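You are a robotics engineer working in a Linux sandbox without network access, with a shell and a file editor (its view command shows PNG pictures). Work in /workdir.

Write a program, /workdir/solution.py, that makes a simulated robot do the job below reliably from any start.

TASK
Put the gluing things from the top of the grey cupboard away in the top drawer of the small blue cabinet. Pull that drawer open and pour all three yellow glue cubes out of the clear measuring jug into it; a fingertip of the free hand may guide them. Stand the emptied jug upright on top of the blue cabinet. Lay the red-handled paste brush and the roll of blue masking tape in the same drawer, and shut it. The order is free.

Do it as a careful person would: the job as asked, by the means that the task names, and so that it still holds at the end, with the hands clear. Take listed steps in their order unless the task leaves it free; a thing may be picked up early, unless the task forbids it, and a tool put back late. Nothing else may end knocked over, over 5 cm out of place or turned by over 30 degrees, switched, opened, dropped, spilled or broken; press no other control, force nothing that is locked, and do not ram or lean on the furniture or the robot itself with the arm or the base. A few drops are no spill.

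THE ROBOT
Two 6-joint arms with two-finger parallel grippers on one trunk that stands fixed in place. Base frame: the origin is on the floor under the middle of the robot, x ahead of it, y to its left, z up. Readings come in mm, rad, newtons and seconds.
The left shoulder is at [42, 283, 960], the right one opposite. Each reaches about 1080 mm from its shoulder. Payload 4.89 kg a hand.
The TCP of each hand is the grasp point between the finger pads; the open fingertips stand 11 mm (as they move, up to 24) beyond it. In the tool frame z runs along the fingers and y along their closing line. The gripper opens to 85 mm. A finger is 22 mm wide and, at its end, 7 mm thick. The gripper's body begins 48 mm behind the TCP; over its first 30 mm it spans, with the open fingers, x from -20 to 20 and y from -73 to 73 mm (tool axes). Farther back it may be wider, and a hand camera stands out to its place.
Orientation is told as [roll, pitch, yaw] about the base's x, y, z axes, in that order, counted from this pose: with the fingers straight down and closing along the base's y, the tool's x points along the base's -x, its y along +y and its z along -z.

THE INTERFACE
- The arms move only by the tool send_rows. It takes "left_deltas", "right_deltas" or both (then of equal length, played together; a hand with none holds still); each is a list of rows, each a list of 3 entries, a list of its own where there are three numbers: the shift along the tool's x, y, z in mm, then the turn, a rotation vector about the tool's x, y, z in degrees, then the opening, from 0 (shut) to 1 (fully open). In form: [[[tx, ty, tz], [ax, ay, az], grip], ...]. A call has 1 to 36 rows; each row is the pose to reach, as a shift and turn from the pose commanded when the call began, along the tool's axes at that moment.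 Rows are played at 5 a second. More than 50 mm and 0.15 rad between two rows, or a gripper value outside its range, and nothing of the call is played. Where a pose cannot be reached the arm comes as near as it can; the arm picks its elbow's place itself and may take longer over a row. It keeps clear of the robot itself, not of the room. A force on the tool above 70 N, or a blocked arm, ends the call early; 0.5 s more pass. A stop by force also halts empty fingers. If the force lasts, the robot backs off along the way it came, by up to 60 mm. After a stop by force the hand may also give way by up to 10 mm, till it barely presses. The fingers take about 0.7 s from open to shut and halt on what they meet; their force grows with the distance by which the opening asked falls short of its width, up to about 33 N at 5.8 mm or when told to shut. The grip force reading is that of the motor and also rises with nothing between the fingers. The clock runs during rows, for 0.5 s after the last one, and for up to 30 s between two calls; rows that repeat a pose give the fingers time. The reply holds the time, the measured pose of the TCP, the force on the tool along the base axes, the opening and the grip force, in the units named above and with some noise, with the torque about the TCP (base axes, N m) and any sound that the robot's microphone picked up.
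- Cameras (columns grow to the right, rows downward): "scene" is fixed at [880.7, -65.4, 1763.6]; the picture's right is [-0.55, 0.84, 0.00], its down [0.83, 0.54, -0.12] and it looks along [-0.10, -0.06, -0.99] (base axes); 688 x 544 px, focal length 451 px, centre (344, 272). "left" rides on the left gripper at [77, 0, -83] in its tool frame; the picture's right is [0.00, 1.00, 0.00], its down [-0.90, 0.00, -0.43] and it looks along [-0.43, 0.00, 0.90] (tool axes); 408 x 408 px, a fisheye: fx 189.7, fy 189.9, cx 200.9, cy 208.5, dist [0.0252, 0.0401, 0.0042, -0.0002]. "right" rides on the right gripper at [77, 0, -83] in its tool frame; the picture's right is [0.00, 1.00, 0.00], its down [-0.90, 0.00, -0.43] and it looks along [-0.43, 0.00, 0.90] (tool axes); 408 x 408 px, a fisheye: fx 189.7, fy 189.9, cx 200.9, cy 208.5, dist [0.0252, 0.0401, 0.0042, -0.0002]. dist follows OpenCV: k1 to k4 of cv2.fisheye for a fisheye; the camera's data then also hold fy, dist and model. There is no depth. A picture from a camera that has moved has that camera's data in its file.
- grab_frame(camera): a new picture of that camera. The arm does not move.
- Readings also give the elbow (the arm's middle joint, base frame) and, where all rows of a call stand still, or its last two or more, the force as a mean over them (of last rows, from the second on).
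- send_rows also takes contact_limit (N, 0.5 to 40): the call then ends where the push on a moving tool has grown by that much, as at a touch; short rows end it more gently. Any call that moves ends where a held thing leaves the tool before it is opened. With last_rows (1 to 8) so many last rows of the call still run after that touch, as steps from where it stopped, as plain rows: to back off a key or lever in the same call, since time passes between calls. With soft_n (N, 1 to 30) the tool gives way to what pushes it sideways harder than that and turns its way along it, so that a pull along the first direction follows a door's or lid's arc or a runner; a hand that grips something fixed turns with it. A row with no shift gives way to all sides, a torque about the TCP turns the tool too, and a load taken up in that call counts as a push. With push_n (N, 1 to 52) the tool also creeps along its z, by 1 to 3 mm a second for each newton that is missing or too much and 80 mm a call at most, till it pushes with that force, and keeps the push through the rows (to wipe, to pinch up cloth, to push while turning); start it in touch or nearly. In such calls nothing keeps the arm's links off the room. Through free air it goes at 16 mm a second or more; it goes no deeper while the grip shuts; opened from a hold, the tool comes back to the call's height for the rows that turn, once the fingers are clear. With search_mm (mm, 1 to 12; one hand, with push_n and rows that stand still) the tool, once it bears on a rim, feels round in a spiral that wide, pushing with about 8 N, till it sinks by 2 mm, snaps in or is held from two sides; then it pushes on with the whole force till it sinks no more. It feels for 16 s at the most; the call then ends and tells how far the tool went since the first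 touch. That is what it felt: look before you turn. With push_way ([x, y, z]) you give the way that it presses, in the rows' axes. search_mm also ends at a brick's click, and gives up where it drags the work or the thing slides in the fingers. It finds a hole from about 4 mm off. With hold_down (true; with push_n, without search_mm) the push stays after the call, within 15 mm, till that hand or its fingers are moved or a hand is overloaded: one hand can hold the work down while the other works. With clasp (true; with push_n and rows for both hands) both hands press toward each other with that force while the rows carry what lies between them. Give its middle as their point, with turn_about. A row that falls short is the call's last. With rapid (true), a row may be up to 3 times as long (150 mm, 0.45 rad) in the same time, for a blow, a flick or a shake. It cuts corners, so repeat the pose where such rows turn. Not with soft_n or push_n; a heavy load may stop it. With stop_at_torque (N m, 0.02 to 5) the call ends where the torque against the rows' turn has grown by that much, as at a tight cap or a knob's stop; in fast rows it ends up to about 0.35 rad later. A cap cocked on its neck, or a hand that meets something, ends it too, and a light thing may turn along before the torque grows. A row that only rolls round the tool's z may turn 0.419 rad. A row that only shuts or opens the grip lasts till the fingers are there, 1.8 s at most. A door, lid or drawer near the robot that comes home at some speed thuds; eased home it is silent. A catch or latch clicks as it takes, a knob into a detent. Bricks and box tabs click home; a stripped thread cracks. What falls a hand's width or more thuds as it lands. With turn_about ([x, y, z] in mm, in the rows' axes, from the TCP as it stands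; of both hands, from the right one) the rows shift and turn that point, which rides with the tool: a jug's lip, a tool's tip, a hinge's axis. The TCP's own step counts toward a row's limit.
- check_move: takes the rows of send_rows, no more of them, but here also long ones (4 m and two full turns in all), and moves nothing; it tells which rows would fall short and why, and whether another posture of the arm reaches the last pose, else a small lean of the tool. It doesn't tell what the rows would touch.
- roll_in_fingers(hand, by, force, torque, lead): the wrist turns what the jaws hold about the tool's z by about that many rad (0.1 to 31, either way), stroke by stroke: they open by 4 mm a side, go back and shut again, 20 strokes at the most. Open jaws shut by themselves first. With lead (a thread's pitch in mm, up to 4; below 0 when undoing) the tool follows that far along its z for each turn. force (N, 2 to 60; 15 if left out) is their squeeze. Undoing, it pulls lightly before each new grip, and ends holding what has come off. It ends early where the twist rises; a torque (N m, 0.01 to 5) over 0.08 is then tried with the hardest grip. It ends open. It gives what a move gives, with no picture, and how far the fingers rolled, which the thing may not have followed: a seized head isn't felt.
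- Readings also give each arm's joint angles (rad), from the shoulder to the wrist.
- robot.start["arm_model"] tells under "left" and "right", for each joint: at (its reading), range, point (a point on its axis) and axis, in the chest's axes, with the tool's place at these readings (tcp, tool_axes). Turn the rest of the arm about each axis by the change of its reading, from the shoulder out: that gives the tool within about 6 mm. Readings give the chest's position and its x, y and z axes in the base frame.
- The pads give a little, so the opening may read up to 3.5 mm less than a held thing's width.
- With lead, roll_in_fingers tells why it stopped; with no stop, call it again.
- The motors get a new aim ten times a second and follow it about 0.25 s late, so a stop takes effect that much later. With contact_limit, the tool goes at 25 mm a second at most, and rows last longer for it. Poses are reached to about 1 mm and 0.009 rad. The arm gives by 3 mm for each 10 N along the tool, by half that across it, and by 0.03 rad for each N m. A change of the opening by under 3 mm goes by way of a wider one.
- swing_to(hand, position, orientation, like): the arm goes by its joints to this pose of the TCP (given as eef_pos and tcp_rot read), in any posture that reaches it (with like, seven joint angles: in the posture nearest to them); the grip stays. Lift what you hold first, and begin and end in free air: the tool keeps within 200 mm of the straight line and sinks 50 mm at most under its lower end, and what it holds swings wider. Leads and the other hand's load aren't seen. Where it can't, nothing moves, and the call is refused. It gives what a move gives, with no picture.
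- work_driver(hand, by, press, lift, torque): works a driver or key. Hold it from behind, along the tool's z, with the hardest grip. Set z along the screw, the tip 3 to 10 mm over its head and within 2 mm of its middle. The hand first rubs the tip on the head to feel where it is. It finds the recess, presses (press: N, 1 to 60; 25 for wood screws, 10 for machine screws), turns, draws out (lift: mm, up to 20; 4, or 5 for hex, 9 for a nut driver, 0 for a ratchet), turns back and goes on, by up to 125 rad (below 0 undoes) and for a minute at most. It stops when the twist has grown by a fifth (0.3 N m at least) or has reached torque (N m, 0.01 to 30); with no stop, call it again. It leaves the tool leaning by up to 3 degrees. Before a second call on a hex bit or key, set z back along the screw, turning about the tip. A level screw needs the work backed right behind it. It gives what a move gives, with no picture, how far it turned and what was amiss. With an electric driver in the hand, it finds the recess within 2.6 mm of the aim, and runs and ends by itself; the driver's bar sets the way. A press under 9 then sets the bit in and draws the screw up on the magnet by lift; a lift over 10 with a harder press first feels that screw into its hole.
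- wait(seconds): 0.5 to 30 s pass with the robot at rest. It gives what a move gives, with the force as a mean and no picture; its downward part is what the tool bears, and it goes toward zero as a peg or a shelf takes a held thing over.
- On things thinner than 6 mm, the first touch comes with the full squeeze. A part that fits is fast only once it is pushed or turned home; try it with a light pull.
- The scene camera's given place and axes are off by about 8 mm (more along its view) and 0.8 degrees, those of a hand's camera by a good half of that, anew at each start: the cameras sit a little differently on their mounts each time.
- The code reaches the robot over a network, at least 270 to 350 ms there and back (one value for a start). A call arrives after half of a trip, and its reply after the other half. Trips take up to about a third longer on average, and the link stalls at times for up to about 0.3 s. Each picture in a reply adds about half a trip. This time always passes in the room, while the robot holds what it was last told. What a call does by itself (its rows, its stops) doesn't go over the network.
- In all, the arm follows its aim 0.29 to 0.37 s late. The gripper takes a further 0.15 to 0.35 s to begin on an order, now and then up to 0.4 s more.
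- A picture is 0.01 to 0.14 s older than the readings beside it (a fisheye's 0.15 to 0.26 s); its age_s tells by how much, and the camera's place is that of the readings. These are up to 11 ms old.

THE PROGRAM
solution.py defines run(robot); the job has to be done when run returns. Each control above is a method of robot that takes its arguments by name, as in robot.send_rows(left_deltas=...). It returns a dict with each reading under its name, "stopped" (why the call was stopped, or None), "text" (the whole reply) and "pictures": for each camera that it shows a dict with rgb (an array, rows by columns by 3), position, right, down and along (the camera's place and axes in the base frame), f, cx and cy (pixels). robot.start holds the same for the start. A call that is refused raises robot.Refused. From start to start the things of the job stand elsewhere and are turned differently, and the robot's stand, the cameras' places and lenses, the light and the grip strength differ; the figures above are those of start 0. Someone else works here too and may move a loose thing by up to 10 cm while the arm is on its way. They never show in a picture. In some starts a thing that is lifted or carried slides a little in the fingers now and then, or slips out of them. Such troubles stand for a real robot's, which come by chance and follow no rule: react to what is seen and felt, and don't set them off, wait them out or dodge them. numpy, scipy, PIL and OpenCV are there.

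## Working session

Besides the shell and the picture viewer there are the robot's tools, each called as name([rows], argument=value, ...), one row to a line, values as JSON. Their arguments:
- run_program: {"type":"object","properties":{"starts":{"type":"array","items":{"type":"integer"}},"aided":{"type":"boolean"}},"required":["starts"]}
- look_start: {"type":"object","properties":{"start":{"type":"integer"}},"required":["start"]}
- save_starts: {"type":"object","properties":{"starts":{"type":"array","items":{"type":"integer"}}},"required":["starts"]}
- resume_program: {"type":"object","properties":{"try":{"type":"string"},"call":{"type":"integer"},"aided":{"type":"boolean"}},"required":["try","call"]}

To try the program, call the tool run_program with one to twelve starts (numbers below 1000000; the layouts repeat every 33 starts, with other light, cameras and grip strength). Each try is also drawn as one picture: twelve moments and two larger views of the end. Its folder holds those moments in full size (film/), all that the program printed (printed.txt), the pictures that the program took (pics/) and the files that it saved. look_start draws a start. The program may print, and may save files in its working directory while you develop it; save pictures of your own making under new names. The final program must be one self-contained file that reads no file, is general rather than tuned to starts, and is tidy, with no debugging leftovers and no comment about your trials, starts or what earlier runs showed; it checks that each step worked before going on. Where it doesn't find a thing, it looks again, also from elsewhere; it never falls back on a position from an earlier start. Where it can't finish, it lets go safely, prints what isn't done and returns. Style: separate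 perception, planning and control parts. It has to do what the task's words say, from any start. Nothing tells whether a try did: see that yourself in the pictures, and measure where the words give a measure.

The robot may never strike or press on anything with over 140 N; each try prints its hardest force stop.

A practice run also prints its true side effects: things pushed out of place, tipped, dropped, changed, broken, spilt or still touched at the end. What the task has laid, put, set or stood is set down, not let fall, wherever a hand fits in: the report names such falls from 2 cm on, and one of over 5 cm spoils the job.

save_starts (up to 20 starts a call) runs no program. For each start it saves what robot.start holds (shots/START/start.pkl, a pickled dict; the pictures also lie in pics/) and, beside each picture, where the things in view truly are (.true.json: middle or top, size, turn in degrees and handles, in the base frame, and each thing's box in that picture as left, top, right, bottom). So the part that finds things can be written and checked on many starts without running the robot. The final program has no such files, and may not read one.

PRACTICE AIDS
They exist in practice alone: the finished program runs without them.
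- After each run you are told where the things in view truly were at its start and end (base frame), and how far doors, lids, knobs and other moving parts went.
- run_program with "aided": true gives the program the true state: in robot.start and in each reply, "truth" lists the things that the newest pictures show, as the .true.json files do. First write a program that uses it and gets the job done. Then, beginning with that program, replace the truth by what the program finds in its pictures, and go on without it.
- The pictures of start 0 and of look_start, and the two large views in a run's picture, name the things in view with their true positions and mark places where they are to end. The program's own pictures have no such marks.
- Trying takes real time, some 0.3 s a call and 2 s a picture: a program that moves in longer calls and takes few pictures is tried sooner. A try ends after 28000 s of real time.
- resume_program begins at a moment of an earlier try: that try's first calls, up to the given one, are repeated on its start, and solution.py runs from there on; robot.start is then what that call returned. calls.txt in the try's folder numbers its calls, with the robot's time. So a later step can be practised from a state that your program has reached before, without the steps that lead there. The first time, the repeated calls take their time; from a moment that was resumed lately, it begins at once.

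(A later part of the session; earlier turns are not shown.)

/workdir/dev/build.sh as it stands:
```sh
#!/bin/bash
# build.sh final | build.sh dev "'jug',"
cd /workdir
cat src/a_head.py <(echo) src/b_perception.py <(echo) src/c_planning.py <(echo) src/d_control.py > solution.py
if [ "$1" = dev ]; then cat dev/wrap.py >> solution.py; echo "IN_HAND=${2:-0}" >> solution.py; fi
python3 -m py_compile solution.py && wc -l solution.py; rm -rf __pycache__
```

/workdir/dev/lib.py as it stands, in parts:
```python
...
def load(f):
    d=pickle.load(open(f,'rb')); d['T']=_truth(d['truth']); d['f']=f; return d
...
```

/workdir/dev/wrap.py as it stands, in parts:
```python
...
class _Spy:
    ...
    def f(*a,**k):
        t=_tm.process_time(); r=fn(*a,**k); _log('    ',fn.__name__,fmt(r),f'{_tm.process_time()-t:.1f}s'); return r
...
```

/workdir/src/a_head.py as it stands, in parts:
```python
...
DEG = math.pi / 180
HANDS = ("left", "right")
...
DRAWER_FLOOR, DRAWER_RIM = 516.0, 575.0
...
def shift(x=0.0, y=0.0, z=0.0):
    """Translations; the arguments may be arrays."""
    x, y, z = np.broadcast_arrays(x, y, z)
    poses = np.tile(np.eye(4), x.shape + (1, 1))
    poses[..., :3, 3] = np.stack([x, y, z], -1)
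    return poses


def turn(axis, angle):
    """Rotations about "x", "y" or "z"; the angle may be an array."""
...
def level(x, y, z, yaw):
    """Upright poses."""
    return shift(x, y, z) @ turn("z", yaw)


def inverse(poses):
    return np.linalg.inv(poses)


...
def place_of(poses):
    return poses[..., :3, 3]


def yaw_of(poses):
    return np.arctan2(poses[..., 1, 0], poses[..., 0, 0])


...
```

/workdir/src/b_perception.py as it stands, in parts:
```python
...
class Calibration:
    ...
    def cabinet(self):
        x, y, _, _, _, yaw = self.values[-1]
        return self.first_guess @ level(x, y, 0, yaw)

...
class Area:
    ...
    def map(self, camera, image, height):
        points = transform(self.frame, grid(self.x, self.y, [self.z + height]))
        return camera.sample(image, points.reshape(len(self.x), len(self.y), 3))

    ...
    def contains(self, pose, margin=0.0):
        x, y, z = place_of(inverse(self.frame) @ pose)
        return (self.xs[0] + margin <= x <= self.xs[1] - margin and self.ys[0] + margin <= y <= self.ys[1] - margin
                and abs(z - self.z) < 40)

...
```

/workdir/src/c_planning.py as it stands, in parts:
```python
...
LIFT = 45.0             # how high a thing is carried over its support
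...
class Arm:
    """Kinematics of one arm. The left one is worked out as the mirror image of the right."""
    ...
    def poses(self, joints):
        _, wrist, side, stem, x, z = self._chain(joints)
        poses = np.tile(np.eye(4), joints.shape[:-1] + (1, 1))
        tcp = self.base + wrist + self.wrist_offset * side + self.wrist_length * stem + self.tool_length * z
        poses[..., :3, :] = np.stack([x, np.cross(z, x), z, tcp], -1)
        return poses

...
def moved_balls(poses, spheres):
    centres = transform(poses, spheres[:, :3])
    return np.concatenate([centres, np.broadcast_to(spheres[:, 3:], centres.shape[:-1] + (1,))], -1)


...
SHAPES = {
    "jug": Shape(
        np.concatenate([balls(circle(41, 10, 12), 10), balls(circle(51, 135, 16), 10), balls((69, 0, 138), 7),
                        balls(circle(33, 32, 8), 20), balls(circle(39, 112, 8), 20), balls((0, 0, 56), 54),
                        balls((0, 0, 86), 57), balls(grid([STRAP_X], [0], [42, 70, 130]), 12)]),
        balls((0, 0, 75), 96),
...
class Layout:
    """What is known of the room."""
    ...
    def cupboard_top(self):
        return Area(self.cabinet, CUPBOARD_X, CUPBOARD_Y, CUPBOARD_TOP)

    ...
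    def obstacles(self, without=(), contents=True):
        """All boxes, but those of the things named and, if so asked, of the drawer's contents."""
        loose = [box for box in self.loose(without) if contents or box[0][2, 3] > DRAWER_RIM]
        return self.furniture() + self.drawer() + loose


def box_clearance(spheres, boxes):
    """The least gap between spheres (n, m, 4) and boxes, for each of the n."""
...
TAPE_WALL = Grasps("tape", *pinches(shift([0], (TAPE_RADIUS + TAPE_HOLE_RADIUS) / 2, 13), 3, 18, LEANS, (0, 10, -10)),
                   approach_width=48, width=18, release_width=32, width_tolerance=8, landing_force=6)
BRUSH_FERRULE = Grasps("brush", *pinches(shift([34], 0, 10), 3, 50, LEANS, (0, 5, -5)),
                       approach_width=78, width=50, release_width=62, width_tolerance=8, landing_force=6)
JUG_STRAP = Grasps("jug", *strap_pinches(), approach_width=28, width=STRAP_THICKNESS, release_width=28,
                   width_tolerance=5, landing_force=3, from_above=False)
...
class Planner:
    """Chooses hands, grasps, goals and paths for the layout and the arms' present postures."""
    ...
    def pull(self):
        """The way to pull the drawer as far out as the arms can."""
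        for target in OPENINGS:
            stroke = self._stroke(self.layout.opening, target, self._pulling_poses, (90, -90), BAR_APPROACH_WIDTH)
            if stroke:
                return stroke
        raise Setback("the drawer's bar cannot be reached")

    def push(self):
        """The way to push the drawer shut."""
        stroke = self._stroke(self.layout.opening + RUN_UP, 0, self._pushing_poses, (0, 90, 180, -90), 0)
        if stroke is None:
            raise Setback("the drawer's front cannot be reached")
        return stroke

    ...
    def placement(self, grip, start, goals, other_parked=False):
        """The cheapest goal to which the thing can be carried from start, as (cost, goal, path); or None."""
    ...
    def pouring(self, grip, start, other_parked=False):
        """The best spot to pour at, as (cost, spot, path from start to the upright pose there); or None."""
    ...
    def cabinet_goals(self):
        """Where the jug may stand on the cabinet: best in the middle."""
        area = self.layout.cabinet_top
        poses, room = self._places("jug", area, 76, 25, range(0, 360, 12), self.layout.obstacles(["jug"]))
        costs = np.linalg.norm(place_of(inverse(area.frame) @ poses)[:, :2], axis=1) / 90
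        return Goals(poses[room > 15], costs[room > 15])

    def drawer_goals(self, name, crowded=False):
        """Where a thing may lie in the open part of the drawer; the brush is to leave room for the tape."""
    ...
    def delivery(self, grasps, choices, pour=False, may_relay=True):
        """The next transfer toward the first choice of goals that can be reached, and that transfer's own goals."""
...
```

View /workdir/start0/pics/000_scene.png

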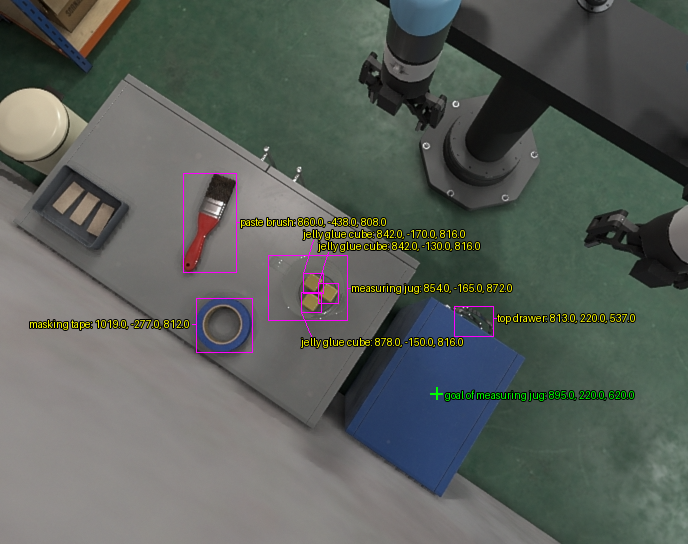

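```bash
cd /workdir && cat > dev/t_plan.py <<'EOF'
exec(open('/workdir/dev/lib.py').read().split("if __name__")[0])
def truth(i):
    T={}
    for c in ('scene','left','right'):
        for t in json.load(open(f'shots/{i}/pics/000_{c}.true.json'))['things']: T.setdefault(t['name'],t)
    c=T['drawer cabinet top']; o={'cab':level(*c['top'][:2],0,(c['yaw']+90)*DEG)}
    for k,n in (('tape','masking tape'),('brush','paste brush'),('jug','measuring jug')):
        t=T[n]; o[k]=level(*t['centre'][:2],800,t['yaw']*DEG)
    o['jug']=o['jug']@turn('z',math.pi)@shift(15.5,0,0)
    return o
only=sys.argv[1]=='d'
for i in map(int,sys.argv[1+only:]):
    d=pickle.load(open(f'shots/{i%100}/start.pkl','rb')); T=truth(i%100); t0=time.time(); rng=np.random.default_rng(i)
    arms={h:Arm(h,d['arm_model'][h],np.array(d['chest position'])) for h in HANDS}
    L=Layout(T['cab'],things={k:T[k] for k in('jug','tape','brush')}); P=Planner(arms,L,lambda h:arms[h].parked)
    if i>=100:
        for k in L.things:
            for _ in range(100):
                a=rng.uniform(0,7); p=shift(100*math.cos(a),100*math.sin(a))@L.things[k]@turn('z',rng.uniform(-.5,.5))
                st=[b for b in L.obstacles([k]) if b[0][2,3]+b[2][2]>801]
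                if L.cupboard_top.contains(p,70) and box_clearance(moved_balls(p[None],SHAPES[k].spheres),st)[0]>10: L.things[k]=p; break
    s=P.pull(); L.opening=s.openings[-1]
    def ds(s): return f"{s.hand[0]}{s.wrist:+d} p{math.degrees(math.acos(-s.poses[0][2,2])):.0f}-{math.degrees(math.acos(-s.poses[-1][2,2])):.0f}"
    o=f"{i} cab{place_of(T['cab']).round()[:2]} drw {ds(s)} {L.opening} {time.time()-t0:.0f}s"
    for G in (JUG_STRAP,BRUSH_FERRULE,TAPE_WALL)*(not only):
        name=G.name; t0=time.time(); o+=f" | {name}"
        for leg in range(3):
            ch=[P.cabinet_goals()] if name=='jug' else [P.drawer_goals(name,c) for c in (False,True)]
            try: t,goals=P.delivery(G,ch,name=='jug',leg<2)
            except Setback as x: o+=' NONE'; break
            final=any(goals is c for c in ch); g=t.grip; start=shift(0,0,LIFT)@t.thing@g.hold
            o+=f" {g.hand[0]}{g.wrist:+d} c{t.cost:.1f} l{math.degrees(math.acos(-g.hold[2,2])):.0f}"
            if final and name=='jug':
                _,spot,path=P.pouring(g,start); start=path[-1]; f=L.drawer_floor; e=inverse(L.cabinet)@spot; o+=f" pour({e[0,3]:.0f},{e[1,3]:.0f},{yaw_of(e)/DEG:.0f})"
            _,goal,path=P.placement(g,start,goals); L.things[name]=goal; e=inverse(L.cabinet)@goal
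            o+=f" ({e[0,3]:.0f},{e[1,3]:.0f},{yaw_of(e)/DEG:.0f})"+(' CROWDED' if goals.crowded else '')
            if final and name=='jug':
                for k in range(3):
                    c=(inverse(L.cabinet)@spot@shift(rng.uniform(60,140),(k-1)*36))[:2,3]
                    L.cubes.append((L.cabinet@shift(np.clip(c[0],f.xs[0]+18,f.xs[1]),np.clip(c[1],-82,82),DRAWER_FLOOR),(-19,-19,0),(19,19,32)))
            if final: break
            o+=' >'
        o+=f" {time.time()-t0:.0f}s"
    if only: L.things={'jug':L.cabinet@shift(0,0,620)}
    try: o+=' | push '+ds(P.push())
    except Setback: o+=' | push NONE'
    print(o,flush=True)
EOF
python3 dev/t_plan.py d $(seq 0 32); dev/build.sh dev 1
```

```text
0 cab[895. 220.] drw l-1 p35-22 300.0 0s | push l-1 p22-35
1 cab[845.  70.] drw l-1 p35-10 300.0 1s | push l-1 p10-35
2 cab[945. 170.] drw l-1 p35-22 300.0 0s | push r+1 p22-35
3 cab[845. 270.] drw l-1 p35-10 300.0 1s | push l-1 p10-35
4 cab[895. 120.] drw l-1 p35-22 300.0 0s | push l-1 p22-35
5 cab[795. 120.] drw l-1 p45-30 300.0 1s | push l-1 p0-35
6 cab[845. -30.] drw r-1 p35-10 300.0 1s | push r-1 p10-35
7 cab[895. 170.] drw l-1 p35-22 300.0 0s | push l-1 p22-35
8 cab[945. 220.] drw l-1 p35-22 300.0 0s | push r+1 p22-35
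9 cab[ 824. -513.] drw r-1 p35-35 300.0 0s | push r+1 p35-35
10 cab[895.  20.] drw l-1 p35-22 300.0 0s | push l-1 p22-35
11 cab[895. 270.] drw l-1 p35-22 300.0 0s | push l-1 p22-35
12 cab[895. 220.] drw l-1 p35-22 300.0 0s | push l-1 p22-35
13 cab[945. -30.] drw r-1 p35-22 300.0 0s | push r-1 p35-35
14 cab[895. 120.] drw l-1 p35-22 300.0 0s | push l-1 p22-35
15 cab[1045.  370.] drw l+1 p35-22 300.0 0s | push l+1 p22-35
16 cab[995. 320.] drw l-1 p35-22 300.0 0s | push l+1 p22-35
17 cab[945. 220.] drw l-1 p35-22 300.0 0s | push r+1 p22-35
18 cab[845.  70.] drw l-1 p35-10 300.0 1s | push l-1 p10-35
19 cab[845. -30.] drw r-1 p35-10 300.0 1s | push r-1 p10-35
20 cab[845. 220.] drw l-1 p35-10 300.0 1s | push l-1 p10-35
21 cab[945. 270.] drw l-1 p35-22 300.0 0s | push l-1 p22-35
22 cab[895. 170.] drw l-1 p35-22 300.0 0s | push l-1 p22-35
23 cab[895. 220.] drw l-1 p35-22 300.0 0s | push l-1 p22-35
24 cab[745. 170.] drw l-1 p45-30 260.0 3s | push l-1 p0-35
25 cab[ 824. -513.] drw r-1 p35-35 300.0 0s | push r+1 p35-35
26 cab[689. 364.] drw r-1 p38-26 300.0 0s | push r-1 p22-35
27 cab[795. 120.] drw l-1 p45-30 300.0 1s | push l-1 p0-35
28 cab[995. 320.] drw l-1 p35-22 300.0 0s | push l+1 p22-35
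29 cab[895. 170.] drw l-1 p35-22 300.0 0s | push l-1 p22-35
30 cab[845. 370.] drw l-1 p38-18 300.0 0s | push l-1 p18-38
31 cab[ 788. -407.] drw r-1 p35-35 300.0 0s | push r-1 p35-35
32 cab[945. 220.] drw l-1 p35-22 300.0 0s | push r+1 p22-35
1907 solution.py
```

run_program(starts=[1,3,15,24], aided=true)

```text
start 1: the program ran to its end; ended at 491 s after 141 calls; force stops 0; side effects: none; picture: runs/011_start1/film.png
truly, at the start (base frame, mm): top drawer middle [763.0, 70.0, 537.0], slid to 0.0 (shut 0.0, open 315.0); measuring jug middle [770.0, -246.0, 872.0], turned -90.0 degrees; jelly glue cube middle [758.0, -212.0, 816.0], turned 90.0 degrees; jelly glue cube middle [758.0, -252.0, 816.0], turned 90.0 degrees; jelly glue cube middle [794.0, -232.0, 816.0], turned 90.0 degrees; drawer cabinet top top [845.0, 70.0, 620.0], turned -90.0 degrees; paste brush middle [793.0, -569.0, 808.0], turned 179.0 degrees; masking tape middle [934.0, -236.0, 812.0], turned -139.0 degrees
truly, at the end (base frame, mm): top drawer middle [763.0, 70.0, 537.0], slid to -0.0 (shut 0.0, open 315.0); measuring jug middle [843.0, 78.0, 692.0], turned -97.0 degrees; drawer cabinet top top [845.0, 70.0, 620.0], turned -90.0 degrees
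truly, parts that move: top drawer slides from 0 (shut) to 315 (open) mm: 0 at the start, 0 to 299.9 on the way, -0 at the end; second drawer slides from 0 (shut) to 315 (open) mm: 0 at the start, 0 to 0 on the way, 0 at the end; third drawer slides from 0 (shut) to 315 (open) mm: 0 at the start, 0 to 0 on the way, 0 at the end; fourth drawer slides from 0 (shut) to 315 (open) mm: 0 at the start, 0 to 0 on the way, 0 at the end; fifth drawer slides from 0 (shut) to 315 (open) mm: 0 at the start, 0 to 0 on the way, 0 at the end; left low cupboard door turns from 0 (shut) to 108 (open) degrees: 0 at the start, 0 to 0 on the way, 0 at the end; right low cupboard door turns from 0 (shut) to 108 (open) degrees: 0 at the start, 0 to 0 on the way, 0 at the end
The job is done.

start 3: the program ran to its end; ended at 438 s after 128 calls; force stops 0; side effects: none; picture: runs/011_start3/film.png
truly, at the start (base frame, mm): top drawer middle [763.0, 270.0, 537.0], slid to 0.0 (shut 0.0, open 315.0); measuring jug middle [816.0, -115.0, 872.0], turned -90.0 degrees; jelly glue cube middle [804.0, -80.0, 816.0], turned 90.0 degrees; jelly glue cube middle [804.0, -120.0, 816.0], turned 90.0 degrees; jelly glue cube middle [840.0, -100.0, 816.0], turned 90.0 degrees; drawer cabinet top top [845.0, 270.0, 620.0], turned -90.0 degrees; paste brush middle [772.0, -455.0, 808.0], turned -99.0 degrees; masking tape middle [951.0, -400.0, 812.0], turned -166.0 degrees
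truly, at the end (base frame, mm): top drawer middle [763.0, 270.0, 537.0], slid to -0.0 (shut 0.0, open 315.0); measuring jug middle [820.0, 234.0, 692.0], turned -85.0 degrees; jelly glue cube middle [791.0, 305.0, 527.0], turned 7.0 degrees; jelly glue cube middle [707.0, 258.0, 531.0], turned -172.0 degrees; jelly glue cube middle [700.0, 335.0, 527.0], turned -135.0 degrees; drawer cabinet top top [845.0, 270.0, 620.0], turned -90.0 degrees
truly, parts that move: top drawer slides from 0 (shut) to 315 (open) mm: 0 at the start, 0 to 295.1 on the way, -0 at the end; second drawer slides from 0 (shut) to 315 (open) mm: 0 at the start, 0 to 0 on the way, 0 at the end; third drawer slides from 0 (shut) to 315 (open) mm: 0 at the start, 0 to 0 on the way, 0 at the end; fourth drawer slides from 0 (shut) to 315 (open) mm: 0 at the start, 0 to 0 on the way, 0 at the end; left low cupboard door turns from 0 (shut) to 108 (open) degrees: 0 at the start, 0 to 0 on the way, 0 at the end; fifth drawer slides from 0 (shut) to 315 (open) mm: 0 at the start, 0 to 0 on the way, 0 at the end; right low cupboard door turns from 0 (shut) to 108 (open) degrees: 0 at the start, 0 to 0 on the way, 0 at the end
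The job is done.

start 15: the program ran to its end; ended at 565 s after 146 calls; force stops 0; side effects: none; picture: runs/011_start15/film.png
truly, at the start (base frame, mm): top drawer middle [963.0, 370.0, 537.0], slid to 0.0 (shut 0.0, open 315.0); measuring jug middle [970.0, 22.0, 872.0], turned -90.0 degrees; jelly glue cube middle [958.0, 57.0, 816.0], turned 90.0 degrees; jelly glue cube middle [958.0, 17.0, 816.0], turned 90.0 degrees; jelly glue cube middle [994.0, 37.0, 816.0], turned 90.0 degrees; drawer cabinet top top [1045.0, 370.0, 620.0], turned -90.0 degrees; paste brush middle [1041.0, -350.0, 808.0], turned 0.0 degrees; masking tape middle [1098.0, -208.0, 812.0], turned 20.0 degrees
truly, at the end (base frame, mm): top drawer middle [963.0, 370.0, 537.0], slid to -0.0 (shut 0.0, open 315.0); measuring jug middle [1034.0, 363.0, 692.0], turned -129.0 degrees; drawer cabinet top top [1045.0, 370.0, 620.0], turned -90.0 degrees
truly, parts that move: top drawer slides from 0 (shut) to 315 (open) mm: 0 at the start, 0 to 298.7 on the way, -0 at the end; second drawer slides from 0 (shut) to 315 (open) mm: 0 at the start, 0 to 0 on the way, 0 at the end; third drawer slides from 0 (shut) to 315 (open) mm: 0 at the start, 0 to 0 on the way, 0 at the end; fourth drawer slides from 0 (shut) to 315 (open) mm: 0 at the start, 0 to 0 on the way, 0 at the end; left low cupboard door turns from 0 (shut) to 108 (open) degrees: 0 at the start, 0 to 0 on the way, 0 at the end; fifth drawer slides from 0 (shut) to 315 (open) mm: 0 at the start, 0 to 0 on the way, 0 at the end
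The job is done.

start 24: the program ran to its end; ended at 542 s after 159 calls; force stops 0; side effects: none; picture: runs/011_start24/film.png
truly, at the start (base frame, mm): top drawer middle [663.0, 170.0, 537.0], slid to 0.0 (shut 0.0, open 315.0); measuring jug middle [670.0, -178.0, 872.0], turned -90.0 degrees; jelly glue cube middle [658.0, -143.0, 816.0], turned 90.0 degrees; jelly glue cube middle [658.0, -183.0, 816.0], turned 90.0 degrees; jelly glue cube middle [694.0, -163.0, 816.0], turned 90.0 degrees; drawer cabinet top top [745.0, 170.0, 620.0], turned -90.0 degrees; paste brush middle [625.0, -374.0, 808.0], turned 31.0 degrees; masking tape middle [841.0, -157.0, 812.0], turned 136.0 degrees
truly, at the end (base frame, mm): top drawer middle [663.0, 170.0, 537.0], slid to -0.0 (shut 0.0, open 315.0); measuring jug middle [745.0, 155.0, 692.0], turned -82.0 degrees; drawer cabinet top top [745.0, 170.0, 620.0], turned -90.0 degrees
truly, parts that move: top drawer slides from 0 (shut) to 315 (open) mm: 0 at the start, 0 to 261.5 on the way, -0 at the end; second drawer slides from 0 (shut) to 315 (open) mm: 0 at the start, 0 to 0 on the way, 0 at the end; left low cupboard door turns from 0 (shut) to 108 (open) degrees: 0 at the start, 0 to 0 on the way, 0 at the end; third drawer slides from 0 (shut) to 315 (open) mm: 0 at the start, 0 to 0 on the way, 0 at the end; fourth drawer slides from 0 (shut) to 315 (open) mm: 0 at the start, 0 to 0 on the way, 0 at the end; fifth drawer slides from 0 (shut) to 315 (open) mm: 0 at the start, 0 to 0 on the way, 0 at the end
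Setback: the tape caught on something on its way down.
The job is done.
```

```bash
cd /workdir && cut -c1-200 runs/011_start24/log.txt | sed 's/<lay_in_drawer//; s/<empty_jug//; s/<attempt//; s/<run//g'
```

```text
1 look scene calibrate<__init__<_j jug[670, -162, 800]90/0 brush[625, -374, 800]31/0 tape[841, -157, 800]136/0 0.0
2 look left calibrate<__init__<_j jug[670, -162, 800]90/0 brush[625, -374, 800]31/0 tape[841, -157, 800]136/0 0.0
3 look right calibrate<__init__<_j jug[670, -162, 800]90/0 brush[625, -374, 800]31/0 tape[841, -157, 800]136/0 0.0
     cab [736.0, 173.0] (-9.3,2.7,0.0)
     cab [741.0, 167.0] (-4.2,-2.6,-0.2)
     cab [742.0, 168.0] (-3.3,-2.2,-0.3)
4 t9.4 r send 18 move<travel<_travel [508, -472, 1078] w 84.9 F [-0.5, 0.9, 0.1] T [0.02, -0.03, 0.02] 
5 t14.1 r send 18 move<travel<_travel [372, -656, 1113] w 84.9 F [-0.1, -0.3, 0.4] T [0.01, -0.01, -0.01] 
6 t19.4 l send 21 move<travel<_travel [597, 234, 862] w 85.2 F [0.0, 0.4, 1.2] T [0.0, -0.01, -0.02] 
7 look left _survey_front<open_drawer jug[670, -162, 800]90/0 brush[625, -374, 800]31/0 tape[841, -157, 800]136/0 0.0
     cab [744.0, 168.0] (-1.2,-1.7,-0.1)
     find_opening 0.0 0.1s
8 t28.8 l send 26 move<travel<_travel [344, -105, 1041] w 85.2 F [0.3, 0.9, -0.1] T [0.01, -0.03, 0.01] 
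9 t30.5 l swin 0 _swing<travel<_travel [317, -175, 1108] w 85.2 F [-0.5, 0.4, 0.3] T [-0.02, 0.01, -0.01] 
10 t32.0 l swin 0 _swing<travel<_travel [318, -222, 1123] w 85.2 F [0.3, -0.8, 0.2] T [-0.01, -0.01, -0.04] 
11 t37.7 l send 23 move<travel<_travel [432, -74, 742] w 85.2 F [0.1, 0.0, 0.2] T [-0.04, -0.01, 0.04] 
12 t43.3 l send 23 move<travel<_travel [443, 108, 638] w 85.2 F [0.6, 0.3, 0.6] T [-0.03, 0.01, 0.0] 
13 t45.1 l send 1 grip<_come_before<open_drawer [443, 108, 638] w 29.9 F [0.4, 0.3, -0.6] T [0.03, 0.03, -0.04] 
14 t50.5 l send 3 feel<_run_in<open_drawer [498, 162, 560] w 29.9 F [-0.6, -1.0, 0.6] T [-0.03, 0.0, 0.0] 
15 t52.4 l send 1 grip<open_drawer [498, 162, 561] w 12.2 F [2.5, 0.8, 2.5] T [-0.13, -0.11, 0.0] 
16 t54.2 l send 1 grip<open_drawer [498, 162, 560] w 16.0 F [0.1, -0.2, 0.4] T [0.0, -0.01, 0.01] 
17 t65.4 l send 22 feel<open_drawer [245, 164, 564] w 20.7 F [4.5, 9.2, 6.4] T [-0.79, -2.88, -0.73] 
18 t67.6 l send 6 move<_leave<open_drawer [244, 108, 658] w 16.5 F [0.1, 0.3, 0.3] T [0.03, -0.01, 0.01] 
19 t74.9 l send 29 move<travel<_travel [535, 138, 819] w 16.5 F [-0.3, 0.0, 0.7] T [-0.02, 0.01, -0.02] 
20 t81.5 l send 28 move<travel<_travel [381, 102, 813] w 16.5 F [-0.5, 0.7, 0.2] T [-0.02, 0.01, -0.02] 
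21 look left survey_drawer<open_drawer jug[670, -162, 800]90/0 brush[625, -374, 800]31/0 tape[841, -157, 800]136/0 261.2
     cab [744.0, 168.0] (-1.0,-1.5,-0.0)
     find_opening 260.0 0.1s
     find_cubes (0, [], [[658.0, -143.0, 816.0], [658.0, -183.0, 816.0], [694.0, -163.0, 816.0]]) 0.0s
22 t88.0 l send 20 move<travel<_travel [538, 36, 926] w 16.5 F [0.4, 0.9, 0.1] T [0.02, 0.02, -0.03] 
23 t92.9 l send 20 move<travel<_travel [586, 108, 1108] w 16.5 F [-0.1, -0.3, -0.1] T [-0.01, 0.01, 0.03] 
24 t94.4 l swin 0 _swing<travel<_travel [572, 143, 1140] w 16.5 F [0.2, 0.5, -0.6] T [-0.03, 0.02, -0.06] 
25 t95.9 l swin 0 _swing<travel<_travel [550, 184, 1152] w 16.5 F [0.2, -0.4, -0.6] T [-0.01, 0.0, -0.01] 
26 t97.3 l swin 0 _swing<travel<_travel [531, 223, 1149] w 16.5 F [0.6, 0.1, -0.1] T [-0.02, 0.01, 0.0] 
27 t105.1 l send 34 move<travel<_travel [372, 656, 1114] w 16.5 F [0.2, 0.3, -0.2] T [0.02, 0.0, 0.0] 
28 t110.1 r send 20 move<travel<_travel [558, -612, 1152] w 84.9 F [-0.1, -0.4, -0.4] T [0.01, 0.01, -0.01] 
29 t115.1 r send 20 move<travel<_travel [739, -456, 1146] w 84.9 F [-0.9, 1.0, -0.8] T [-0.01, 0.04, -0.01] 
30 look right survey_cupboard<locate jug[670, -162, 800]90/0 brush[625, -374, 800]31/0 tape[841, -157, 800]136/0 261.2
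     cab [744.0, 168.0] (-1.0,-1.6,-0.1)
     found brush [624, -374, 800] 32 err (-0.6,0.8,0.6)
     found jug [671, -163, 800] -0 err (-0.3,-0.7,-90.1)
     found tape [841, -157, 800] -0 err (0.1,0.4,-136.1)
     find_clutter [([809.0, -706.0, 800.0], [95.0, 62.0, 50.0])] 0.0s
31 t123.7 r send 22 move<travel<_travel [708, -286, 1079] w 84.9 F [0.0, -0.6, -0.1] T [-0.01, 0.01, 0.01] 
32 t129.1 r send 22 move<travel<_travel [564, -163, 1042] w 84.9 F [0.5, 0.0, -0.6] T [0.03, -0.02, 0.03] 
33 look right _inspect_jug<_deliver jug[670, -162, 800]90/0 brush[625, -374, 800]31/0 tape[841, -157, 800]136/0 261.2
     cab [744.0, 168.0] (-0.9,-1.8,-0.1)
     fit jug [669, -163, 800] 90 err (-0.3,0.9,0.4)
     delivery ('right', -1, 4.8, 'lean', 68, '') 0.6s
34 t137.2 r send 18 move<travel<_travel [356, 17, 1018] w 84.9 F [-1.1, -0.1, 0.6] T [-0.02, 0.0, 0.03] 
35 t138.9 r swin 0 _swing<travel<_travel [384, 28, 1077] w 84.9 F [0.2, -0.2, -0.8] T [-0.01, -0.01, 0.05] 
36 t140.5 r swin 0 _swing<travel<_travel [440, 13, 1102] w 84.9 F [0.3, 0.1, 0.6] T [0.01, 0.0, 0.05] 
37 t144.7 r send 16 move<travel<_travel [559, -261, 948] w 84.9 F [0.4, -0.1, 0.8] T [-0.03, 0.01, -0.01] 
38 t146.8 r send 1 grip<_come_before<_take [559, -260, 948] w 28.3 F [-0.1, -0.3, -0.4] T [0.01, -0.03, 0.01] 
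39 look right _track<_take<_deliver jug[670, -162, 800]90/0 brush[625, -374, 800]31/0 tape[841, -157, 800]136/0 261.2
     fit jug [669, -163, 800] 90 err (-0.3,1.4,-0.5)
40 t151.5 r send 11 feel<_run_in<_take [604, -257, 930] w 28.3 F [-0.8, 0.4, 0.6] T [0.0, 0.0, 0.03] 
41 look right _track<_take<_deliver jug[670, -162, 800]90/0 brush[625, -374, 800]31/0 tape[841, -157, 800]136/0 261.2
     fit jug [670, -163, 800] 87 err (-0.3,0.4,-2.6)
42 t155.5 r send 7 feel<_run_in<_take [629, -257, 919] w 28.3 F [-1.1, 0.4, 0.2] T [0.03, -0.01, -0.02] 
43 look right _track<_take<_deliver jug[670, -162, 800]90/0 brush[625, -374, 800]31/0 tape[841, -157, 800]136/0 261.2
     fit jug [669, -163, 800] 87 err (-0.2,1.4,-2.6)
44 t159.6 r send 7 feel<_run_in<_take [657, -259, 907] w 28.3 F [-0.9, -0.7, 0.0] T [-0.02, -0.02, 0.0] 
45 t161.2 r send 1 grip<_take<_deliver [657, -259, 907] w 10.0 F [0.4, 0.6, 0.6] T [0.05, 0.01, 0.03] 
46 t163.1 r send 4 move<_carry<_take [656, -259, 952] w 10.0 F [-1.1, 0.2, -2.1] T [-0.19, 0.04, -0.01] 
47 look right _ch<_carry<_take jug[669, -164, 843]90/1 brush[625, -374, 800]31/0 tape[841, -157, 800]136/0 261.2
     inhand jug shift [1.2, 0.9, -1.2] yaw 3 tilt 1
48 t171.2 r send 31 move<_carry<_pour [560, 251, 766] w 10.0 F [-0.9, 0.0, -1.7] T [0.02, -0.19, 0.03] 
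49 look right _ch<_carry<_pour jug[465, 235, 655]-163/1 brush[625, -374, 800]31/0 tape[841, -157, 800]136/0 261.2
     inhand jug shift [1.0, 0.7, -3.3] yaw 2 tilt 1
50 t176.2 r send 18 move<_carry<_pour [469, 224, 824] w 10.0 F [-0.3, 0.3, -2.0] T [-0.06, 0.06, -0.02] 
51 look right _ch<_carry<_pour jug[467, 229, 632]-153/76 brush[625, -374, 800]31/0 tape[841, -157, 800]136/0 261.2
     inhand jug shift [90.2, 3.8, 61.4] yaw 41 tilt 76
52 t186.6 r send 33 feel<_pour<_deliver [305, 182, 702] w 10.0 F [0.5, 0.0, -1.2] T [-0.04, 0.15, -0.02] 
53 look right _ch<_pour<_deliver jug[397, 215, 555]11/135 brush[625, -374, 800]31/0 tape[841, -157, 800]136/0 261.4
     inhand jug shift [76.8, 1.5, 143.4] yaw 5 tilt 135
54 t194.2 r send 30 move<_pour<_deliver [560, 248, 764] w 10.0 F [0.0, 0.1, -0.3] T [0.03, -0.14, 0.03] 
55 look right _ch<_pour<_deliver jug[465, 231, 653]-162/1 brush[625, -374, 800]31/0 tape[841, -157, 800]136/0 261.4
     inhand jug shift [1.3, 0.3, -2.0] yaw 3 tilt 1
56 t200.2 r send 22 move<_carry<_set_down [744, 72, 753] w 10.0 F [-1.1, -0.1, -1.7] T [-0.14, -0.03, 0.0] 
57 look right _ch<_carry<_set_down jug[743, 168, 643]99/1 brush[625, -374, 800]31/0 tape[841, -157, 800]136/0 261.4
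     inhand jug shift [0.8, 0.1, -1.5] yaw 3 tilt 1
58 t203.7 r send 13 feel<_lower<_set_down [745, 74, 728] w 10.0 F [-0.7, -0.2, 0.6] T [0.03, -0.08, 0.01] stopped in row 11 (right hand): the force on the tool changed by as much as was asked; the com
59 look right _ch<_set_down<_deliver jug[743, 170, 620]99/0 brush[625, -374, 800]31/0 tape[841, -157, 800]136/0 261.4
     inhand jug shift [0.3, 1.4, -0.4] yaw 3 tilt 0
60 t206.1 r send 1 grip<_let_go<_set_down [744, 73, 728] w 27.9 F [-0.3, -0.1, -0.5] T [-0.01, 0.01, 0.04] 
61 t208.9 r send 9 move<_leave<_let_go [649, 62, 764] w 28.3 F [0.4, 0.6, -0.2] T [0.01, 0.01, 0.01] 
62 t215.9 r send 28 move<travel<_travel [728, -14, 1005] w 28.3 F [-0.7, -0.7, 0.2] T [-0.01, -0.01, 0.0] 
63 t222.3 r send 27 move<travel<_travel [620, -130, 1140] w 28.3 F [0.5, 0.0, -0.4] T [-0.04, 0.03, 0.06] 
64 t223.8 r swin 0 _swing<travel<_travel [587, -184, 1141] w 28.3 F [1.3, -0.9, 0.3] T [0.01, 0.0, 0.02] 
65 t225.3 r swin 0 _swing<travel<_travel [564, -248, 1127] w 28.3 F [-0.6, 0.5, 0.0] T [0.01, -0.01, -0.04] 
66 t232.3 r send 29 move<travel<_travel [371, -657, 1114] w 28.3 F [-1.0, 0.7, 0.4] T [-0.01, -0.03, -0.02] 
67 t238.2 l send 24 move<travel<_travel [587, 474, 1046] w 16.5 F [-0.2, -0.2, 0.1] T [0.01, 0.01, 0.03] 
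68 t243.9 l send 23 move<travel<_travel [630, 125, 959] w 16.5 F [0.0, 0.1, -0.7] T [0.02, 0.01, 0.01] 
69 look left survey_cabinet<locate<_deliver jug[743, 170, 620]98/0 brush[625, -374, 800]31/0 tape[841, -157, 800]136/0 261.4
     cab [744.0, 169.0] (-0.6,-1.3,-0.0)
     found jug [741, 169, 620] -0 err (-1.3,2.1,-98.0)
     find_cubes (0, [], [[363.0, 247.0, 531.0], [407.0, 95.0, 527.0], [323.0, 164.0, 531.0]]) 0.0s
70 t250.9 l send 19 move<travel<_travel [380, 102, 814] w 16.5 F [0.7, -0.1, -0.1] T [-0.05, -0.03, 0.0] 
71 look left survey_drawer jug[743, 170, 620]98/0 brush[625, -374, 800]31/0 tape[841, -157, 800]136/0 261.4
     cab [744.0, 169.0] (-0.5,-1.3,-0.0)
     find_opening 260.0 0.1s
     find_cubes (3, [[321.0, 163.0, 516.0], [366.0, 249.0, 516.0], [412.0, 92.0, 516.0]], [[363.0, 247.0, 531.0], [407.0, 95.0, 527.0], [323.0, 164.0, 531.0]]) 0.0s
72 t259.4 l send 30 move<travel<_travel [522, 410, 953] w 16.5 F [-0.2, 0.1, -0.4] T [-0.01, 0.03, 0.01] 
73 t266.4 l send 29 move<travel<_travel [371, 657, 1115] w 16.5 F [-0.4, 0.0, -0.1] T [0.0, 0.01, -0.01] 
74 t271.4 r send 20 move<travel<_travel [561, -614, 1152] w 28.3 F [0.2, -0.2, -0.7] T [0.01, -0.02, -0.01] 
75 t276.4 r send 20 move<travel<_travel [739, -455, 1146] w 28.3 F [1.1, 0.7, -0.9] T [-0.01, -0.02, 0.01] 
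76 look right survey_cupboard<locate jug[743, 170, 620]98/0 brush[625, -374, 800]31/0 tape[841, -157, 800]136/0 261.4
     cab [744.0, 169.0] (-0.5,-1.3,-0.0)
     found brush [626, -376, 800] 31 err (-0.4,-2.1,-0.2)
     found tape [841, -157, 800] -0 err (-0.1,-0.3,-136.0)
     find_clutter [([810.0, -706.0, 800.0], [65.0, 95.0, 50.0])] 0.0s
     delivery ('right', 1, 2.6, 'lean', 0, '') 0.1s
77 t283.0 r send 16 move<travel<_travel [656, -359, 934] w 28.3 F [-0.1, 0.1, 0.3] T [-0.02, 0.02, 0.02] 
78 t285.0 r send 1 grip<_come_before<_take [656, -359, 934] w 78.9 F [0.0, 0.4, -0.2] T [-0.01, -0.01, 0.02] 
79 look right _track<_take<_deliver jug[743, 170, 620]98/0 brush[625, -374, 800]31/0 tape[841, -157, 800]136/0 261.4
     found brush [627, -374, 800] 31 err (1.6,-0.7,-0.5)
80 t289.1 r send 11 feel<_run_in<_take [655, -357, 884] w 78.9 F [0.4, 0.4, 0.1] T [-0.03, 0.04, -0.01] 
81 look right _track<_take<_deliver jug[743, 170, 620]98/0 brush[625, -374, 800]31/0 tape[841, -157, 800]136/0 261.4
     found brush [627, -374, 800] 30 err (1.7,-1.3,-1.0)
82 t292.5 r send 8 feel<_run_in<_take [657, -357, 852] w 78.9 F [-0.7, -0.5, -0.6] T [-0.03, 0.0, -0.01] 
83 look right _track<_take<_deliver jug[743, 170, 620]98/0 brush[625, -374, 800]31/0 tape[841, -157, 800]136/0 261.4
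     found brush [627, -375, 800] 31 err (1.4,-1.4,-0.5)
84 t295.7 r send 7 feel<_run_in<_take [656, -357, 825] w 78.9 F [0.2, 0.2, -0.8] T [0.0, 0.01, -0.03] 
85 t298.0 r send 1 grip<_take<_deliver [656, -357, 825] w 50.8 F [-0.7, -0.9, -0.4] T [0.02, -0.01, 0.01] 
86 t299.9 r send 4 move<_carry<_take [656, -357, 867] w 50.8 F [-1.0, 0.3, -1.0] T [0.02, -0.01, 0.02] 
87 look right _ch<_carry<_take jug[743, 170, 620]98/0 brush[626, -374, 842]30/1 tape[841, -157, 800]136/0 261.4
     inhand brush shift [-0.8, -0.0, -0.9] yaw 0 tilt 1
88 t308.0 r send 33 move<_carry<_set_down [451, 179, 649] w 50.8 F [-0.4, 0.3, -0.6] T [0.0, -0.02, -0.01] 
89 look right _ch<_carry<_set_down jug[743, 170, 620]98/0 brush[420, 161, 623]30/1 tape[841, -157, 800]136/0 261.4
     inhand brush shift [-1.8, -0.4, -1.3] yaw 0 tilt 1
90 t313.5 r send 20 feel<_lower<_set_down [449, 178, 590] w 50.8 F [-0.5, 0.5, -0.5] T [-0.02, 0.0, 0.01] 
91 t318.3 r send 20 feel<_lower<_set_down [450, 180, 540] w 50.8 F [0.6, -0.2, 1.1] T [-0.02, 0.03, 0.02] stopped in row 19 (right hand): the force on the tool changed by as much as was asked; the com
92 look right _ch<_set_down<_deliver jug[743, 170, 620]98/0 brush[420, 162, 515]30/1 tape[841, -157, 800]136/0 261.4
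     inhand brush shift [-1.3, -0.0, -0.6] yaw 0 tilt 1
93 t321.0 r send 1 grip<_let_go<_set_down [450, 180, 540] w 62.4 F [-0.9, 0.2, -0.7] T [0.04, 0.0, 0.0] 
94 t323.8 r send 9 move<_leave<_let_go [452, 181, 670] w 62.4 F [0.3, -0.1, -0.1] T [-0.01, 0.05, -0.04] 
95 t329.8 r send 24 move<travel<_travel [381, 101, 812] w 62.4 F [0.0, 1.1, 0.4] T [-0.03, 0.0, -0.03] 
96 look right survey_drawer<locate<_deliver jug[743, 170, 620]98/0 brush[420, 162, 515]30/0 tape[841, -157, 800]136/0 261.4
     cab [744.0, 169.0] (-0.6,-1.2,-0.0)
     find_opening 262.0 0.1s
     find_cubes (3, [[319.0, 160.0, 516.0], [361.0, 252.0, 516.0], [406.0, 91.0, 516.0]], [[363.0, 247.0, 531.0], [407.0, 95.0, 527.0], [323.0, 164.0, 531.0]]) 0.0s
     found brush [417, 160, 516] 30 err (-3.3,0.0,0.3)
97 t337.4 r send 25 move<travel<_travel [674, -113, 965] w 62.4 F [-0.5, 0.1, 0.2] T [-0.01, -0.02, -0.01] 
98 t343.2 r send 24 move<travel<_travel [741, -455, 1146] w 62.4 F [0.0, 0.3, 0.3] T [0.02, 0.01, 0.0] 
99 look right survey_cupboard<locate jug[743, 170, 620]98/0 brush[420, 162, 515]30/0 tape[841, -157, 800]136/0 261.4
     cab [744.0, 169.0] (-0.6,-1.2,-0.0)
     found tape [842, -157, 800] -0 err (-0.5,-0.5,-136.0)
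     find_clutter [([810.0, -707.0, 800.0], [65.0, 94.0, 50.0])] 0.0s
     delivery ('right', 1, 3.1, 'lean', 0, 'crowded') 0.5s
100 t351.0 r send 22 move<travel<_travel [840, -202, 939] w 62.4 F [-0.5, 1.1, 0.9] T [-0.05, 0.01, 0.01] 
101 t352.6 r send 1 grip<_come_before<_take [840, -202, 940] w 48.3 F [0.1, 0.4, 0.5] T [0.01, 0.03, -0.04] 
102 look right _track<_take<_deliver jug[743, 170, 620]98/0 brush[420, 162, 515]30/0 tape[841, -157, 800]136/0 261.4
     found tape [842, -157, 800] 180 err (-0.5,-0.5,44.0)
103 t356.6 r send 12 feel<_run_in<_take [843, -204, 887] w 48.3 F [-0.5, -0.2, -0.6] T [0.02, -0.02, 0.01] 
104 look right _track<_take<_deliver jug[743, 170, 620]98/0 brush[420, 162, 515]30/0 tape[841, -157, 800]136/0 261.4
     found tape [842, -157, 800] 180 err (-0.2,-0.9,44.0)
105 t359.9 r send 8 feel<_run_in<_take [840, -205, 856] w 48.3 F [-0.7, 0.0, -0.4] T [-0.01, 0.01, 0.01] 
106 look right _track<_take<_deliver jug[743, 170, 620]98/0 brush[420, 162, 515]30/0 tape[841, -157, 800]136/0 261.4
     found tape [842, -156, 800] 180 err (-0.0,-1.0,44.0)
107 t362.9 r send 7 feel<_run_in<_take [842, -202, 827] w 48.3 F [-0.4, 0.2, 0.9] T [0.04, -0.04, -0.01] 
108 t364.7 r send 1 grip<_take<_deliver [842, -202, 827] w 16.2 F [0.4, -0.2, 0.8] T [0.03, -0.04, 0.07] 
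109 t366.5 r send 4 move<_carry<_take [842, -204, 873] w 16.2 F [0.1, -0.2, -1.3] T [-0.04, -0.01, 0.0] 
110 look right _ch<_carry<_take jug[743, 170, 620]98/0 brush[420, 162, 515]30/0 tape[843, -158, 846]135/0 261.4
     inhand tape shift [-0.5, 0.7, 1.2] yaw -45 tilt 0
111 t374.8 r send 34 move<_carry<_set_down [356, 153, 651] w 16.2 F [0.8, -0.6, -1.0] T [-0.04, 0.03, -0.03] 
112 look right _ch<_carry<_set_down jug[743, 170, 620]98/0 brush[420, 162, 515]30/0 tape[356, 199, 624]135/0 261.4
     inhand tape shift [0.0, 0.7, 0.4] yaw -45 tilt 0
113 t379.9 r send 20 feel<_lower<_set_down [358, 153, 602] w 16.2 F [1.0, 0.3, -0.9] T [-0.04, 0.01, -0.06] stopped in row 19 (right hand): the force on the tool changed by as much as was asked; the c
114 look right _ch<_set_down<_deliver jug[743, 170, 620]98/0 brush[420, 162, 515]30/0 tape[358, 199, 575]135/1 261.4
     inhand tape shift [-0.2, 1.5, 0.5] yaw -45 tilt 1
!! SETBACK the tape caught on something on its way down
115 t385.5 r send 20 move<recover [513, 40, 872] w 16.2 F [0.4, -0.5, -0.6] T [-0.04, 0.02, 0.0] 
116 t390.3 r send 19 move<recover [840, -205, 842] w 16.2 F [-1.4, 0.0, -1.0] T [-0.03, -0.04, 0.05] 
117 t392.8 r send 20 feel<_lower<recover [840, -205, 827] w 16.2 F [0.0, 0.1, 0.3] T [-0.05, -0.01, -0.01] stopped in row 8 (right hand): the force on the tool changed by as much as was asked; the com
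118 t394.6 r send 1 grip<_let_go<recover [840, -205, 827] w 31.9 F [-0.5, -0.1, 0.1] T [-0.04, 0.03, -0.01] 
119 t397.4 r send 9 move<_leave<_let_go [840, -205, 955] w 31.9 F [0.2, -0.8, 0.0] T [0.05, -0.03, 0.0] 
120 t402.9 r send 22 move<travel<_travel [739, -455, 1146] w 31.9 F [0.0, 0.5, 0.4] T [0.04, -0.02, 0.0] 
121 look right survey_cupboard<locate jug[743, 170, 620]98/0 brush[420, 162, 515]30/0 tape[840, -159, 800]135/0 261.5
     cab [744.0, 169.0] (-0.6,-1.2,-0.0)
     found tape [840, -159, 800] -0 err (-0.2,0.2,-135.0)
     find_clutter [([813.0, -705.0, 800.0], [95.0, 62.0, 50.0])] 0.0s
     delivery ('right', 1, 3.2, 'lean', 0, 'crowded') 0.6s
122 t410.9 r send 23 move<travel<_travel [802, -131, 939] w 31.9 F [-0.1, 0.3, 0.7] T [-0.01, 0.03, 0.01] 
123 t412.5 r send 1 grip<_come_before<_take [802, -131, 939] w 47.4 F [-0.4, 0.1, 0.3] T [-0.02, 0.01, -0.02] 
124 look right _track<_take<_deliver jug[743, 170, 620]98/0 brush[420, 162, 515]30/0 tape[840, -159, 800]135/0 261.5
     found tape [841, -160, 800] 54 err (-1.3,-0.5,-81.0)
125 t416.6 r send 12 feel<_run_in<_take [804, -130, 888] w 47.4 F [0.5, 0.5, -0.2] T [0.0, -0.03, 0.01] 
126 look right _track<_take<_deliver jug[743, 170, 620]98/0 brush[420, 162, 515]30/0 tape[840, -159, 800]135/0 261.5
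     found tape [841, -159, 800] 54 err (-0.8,-0.4,-81.0)
127 t419.8 r send 8 feel<_run_in<_take [803, -131, 855] w 47.4 F [0.6, -0.1, 0.2] T [0.03, -0.01, 0.0] 
128 look right _track<_take<_deliver jug[743, 170, 620]98/0 brush[420, 162, 515]30/0 tape[840, -159, 800]135/0 261.5
     found tape [841, -159, 800] 54 err (-0.8,-0.6,-81.0)
129 t422.7 r send 7 feel<_run_in<_take [803, -132, 827] w 47.4 F [0.5, 0.0, -0.4] T [0.01, 0.03, -0.01] 
130 t425.2 r send 1 grip<_take<_deliver [803, -132, 827] w 18.5 F [0.1, 0.3, 0.3] T [0.05, 0.02, 0.01] 
131 t427.0 r send 4 move<_carry<_take [802, -131, 874] w 18.5 F [0.2, -0.2, -1.0] T [0.08, 0.02, 0.0] 
132 look right _ch<_carry<_take jug[743, 170, 620]98/0 brush[420, 162, 515]30/0 tape[839, -158, 846]135/0 261.5
     inhand tape shift [-0.1, 0.9, -0.0] yaw 81 tilt 0
133 t434.7 r send 31 move<_carry<_set_down [384, 188, 649] w 18.5 F [-0.1, -0.4, -1.2] T [0.01, 0.07, 0.0] 
134 look right _ch<_carry<_set_down jug[743, 170, 620]98/0 brush[420, 162, 515]30/0 tape[421, 161, 622]135/0 261.5
     inhand tape shift [-0.6, 0.5, 0.5] yaw 81 tilt 0
135 t440.3 r send 20 feel<_lower<_set_down [383, 187, 590] w 18.5 F [-0.3, 0.8, -0.7] T [0.0, 0.04, -0.01] 
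136 t443.7 r send 20 feel<_lower<_set_down [384, 189, 562] w 18.5 F [0.3, -0.2, -1.2] T [-0.04, 0.02, -0.01] stopped in row 13 (right hand): the force on the tool changed by as much as was asked; the 
137 look right _ch<_set_down<_deliver jug[743, 170, 620]98/0 brush[420, 162, 515]30/0 tape[422, 163, 531]135/4 261.5
     inhand tape shift [1.2, 0.8, -2.9] yaw 81 tilt 4
138 t445.8 r send 1 grip<_let_go<_set_down [384, 189, 562] w 32.7 F [0.1, -0.4, -0.4] T [-0.02, -0.03, 0.02] 
139 t448.6 r send 9 move<_leave<_let_go [383, 189, 692] w 32.7 F [1.2, -0.7, 1.0] T [0.03, 0.0, 0.01] 
140 t454.0 r send 21 move<travel<_travel [380, 102, 811] w 32.7 F [-0.3, -0.7, 0.1] T [0.03, 0.02, -0.02] 
141 look right survey_drawer<locate<_deliver jug[743, 170, 620]98/0 brush[420, 162, 515]30/0 tape[417, 167, 522]136/11 261.5
     cab [744.0, 169.0] (-0.6,-1.2,-0.0)
     find_opening 262.0 0.1s
     find_cubes (3, [[319.0, 160.0, 516.0], [362.0, 249.0, 516.0], [405.0, 88.0, 516.0]], [[363.0, 247.0, 531.0], [407.0, 94.0, 527.0], [323.0, 164.0, 531.0]]) 0.0s
     found brush [417, 160, 516] 30 err (-3.3,-0.3,-0.0)
     found tape [415, 168, 516] -0 err (2.4,0.9,-136.0)
142 t465.4 r send 35 move<travel<_travel [589, -348, 982] w 32.7 F [-0.2, 0.2, 0.7] T [-0.03, 0.04, 0.02] 
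143 t473.2 r send 34 move<travel<_travel [372, -656, 1112] w 32.7 F [-0.4, 0.0, -0.1] T [0.03, 0.01, 0.0] 
144 t480.9 l send 33 move<travel<_travel [511, 218, 1085] w 16.5 F [0.0, 0.3, -0.1] T [0.0, 0.03, -0.01] 
145 t482.4 l swin 0 _swing<travel<_travel [533, 159, 1062] w 16.5 F [0.0, 0.4, 0.1] T [0.01, 0.02, -0.01] 
146 t484.1 l swin 0 _swing<travel<_travel [538, 112, 1003] w 16.5 F [0.2, -0.7, -0.6] T [0.02, 0.0, 0.0] 
147 t491.7 l send 33 move<travel<_travel [260, 167, 714] w 16.5 F [0.1, -0.6, -0.3] T [-0.01, 0.0, -0.01] 
148 t493.5 l send 1 grip<_come_before<shut_drawer [260, 167, 713] w 0.0 F [-0.8, 0.2, 0.5] T [0.04, 0.0, -0.03] 
149 t499.0 l send 3 feel<_run_in<shut_drawer [260, 169, 601] w 0.0 F [0.3, 0.6, 0.2] T [0.03, -0.03, 0.02] 
150 t510.4 l send 24 feel<shut_drawer [514, 170, 600] w 0.0 F [-0.3, 0.3, 0.2] T [0.0, -0.01, -0.01] 
151 t513.5 l send 11 feel<shut_drawer [526, 170, 598] w 0.0 F [-1.1, 0.0, 0.2] T [0.0, -0.01, 0.01] stopped in row 11 (left hand): the force on the tool changed by as much as was asked; the co
152 t515.7 l send 6 move<_leave<shut_drawer [462, 170, 687] w 0.0 F [-0.4, -0.1, -0.7] T [0.02, 0.01, 0.03] 
153 t521.8 l send 24 move<travel<_travel [575, 236, 860] w 0.0 F [0.9, 0.3, 0.0] T [0.0, -0.04, 0.0] 
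154 look left _survey_front<shut_drawer jug[743, 170, 620]98/0 brush[681, 162, 515]30/0 tape[678, 167, 522]136/11 -0.0
     cab [744.0, 169.0] (-0.6,-1.2,-0.0)
     find_opening 1.0 0.1s
155 t530.2 l send 30 move<travel<_travel [680, 256, 1126] w 0.0 F [0.3, 0.0, 0.3] T [0.02, 0.01, -0.03] 
156 t531.6 l swin 0 _swing<travel<_travel [645, 274, 1162] w 0.0 F [0.8, 0.7, 0.0] T [-0.02, 0.02, -0.01] 
157 t533.1 l swin 0 _swing<travel<_travel [604, 294, 1177] w 0.0 F [0.3, 0.2, 0.6] T [0.0, -0.01, 0.02] 
158 t534.5 l swin 0 _swing<travel<_travel [569, 316, 1173] w 0.0 F [-0.7, 0.6, 1.3] T [0.02, -0.03, 0.0] 
159 t542.1 l send 32 move<travel<_travel [372, 656, 1115] w 0.0 F [-0.6, -0.7, 0.6] T [0.02, -0.01, -0.02] 
```

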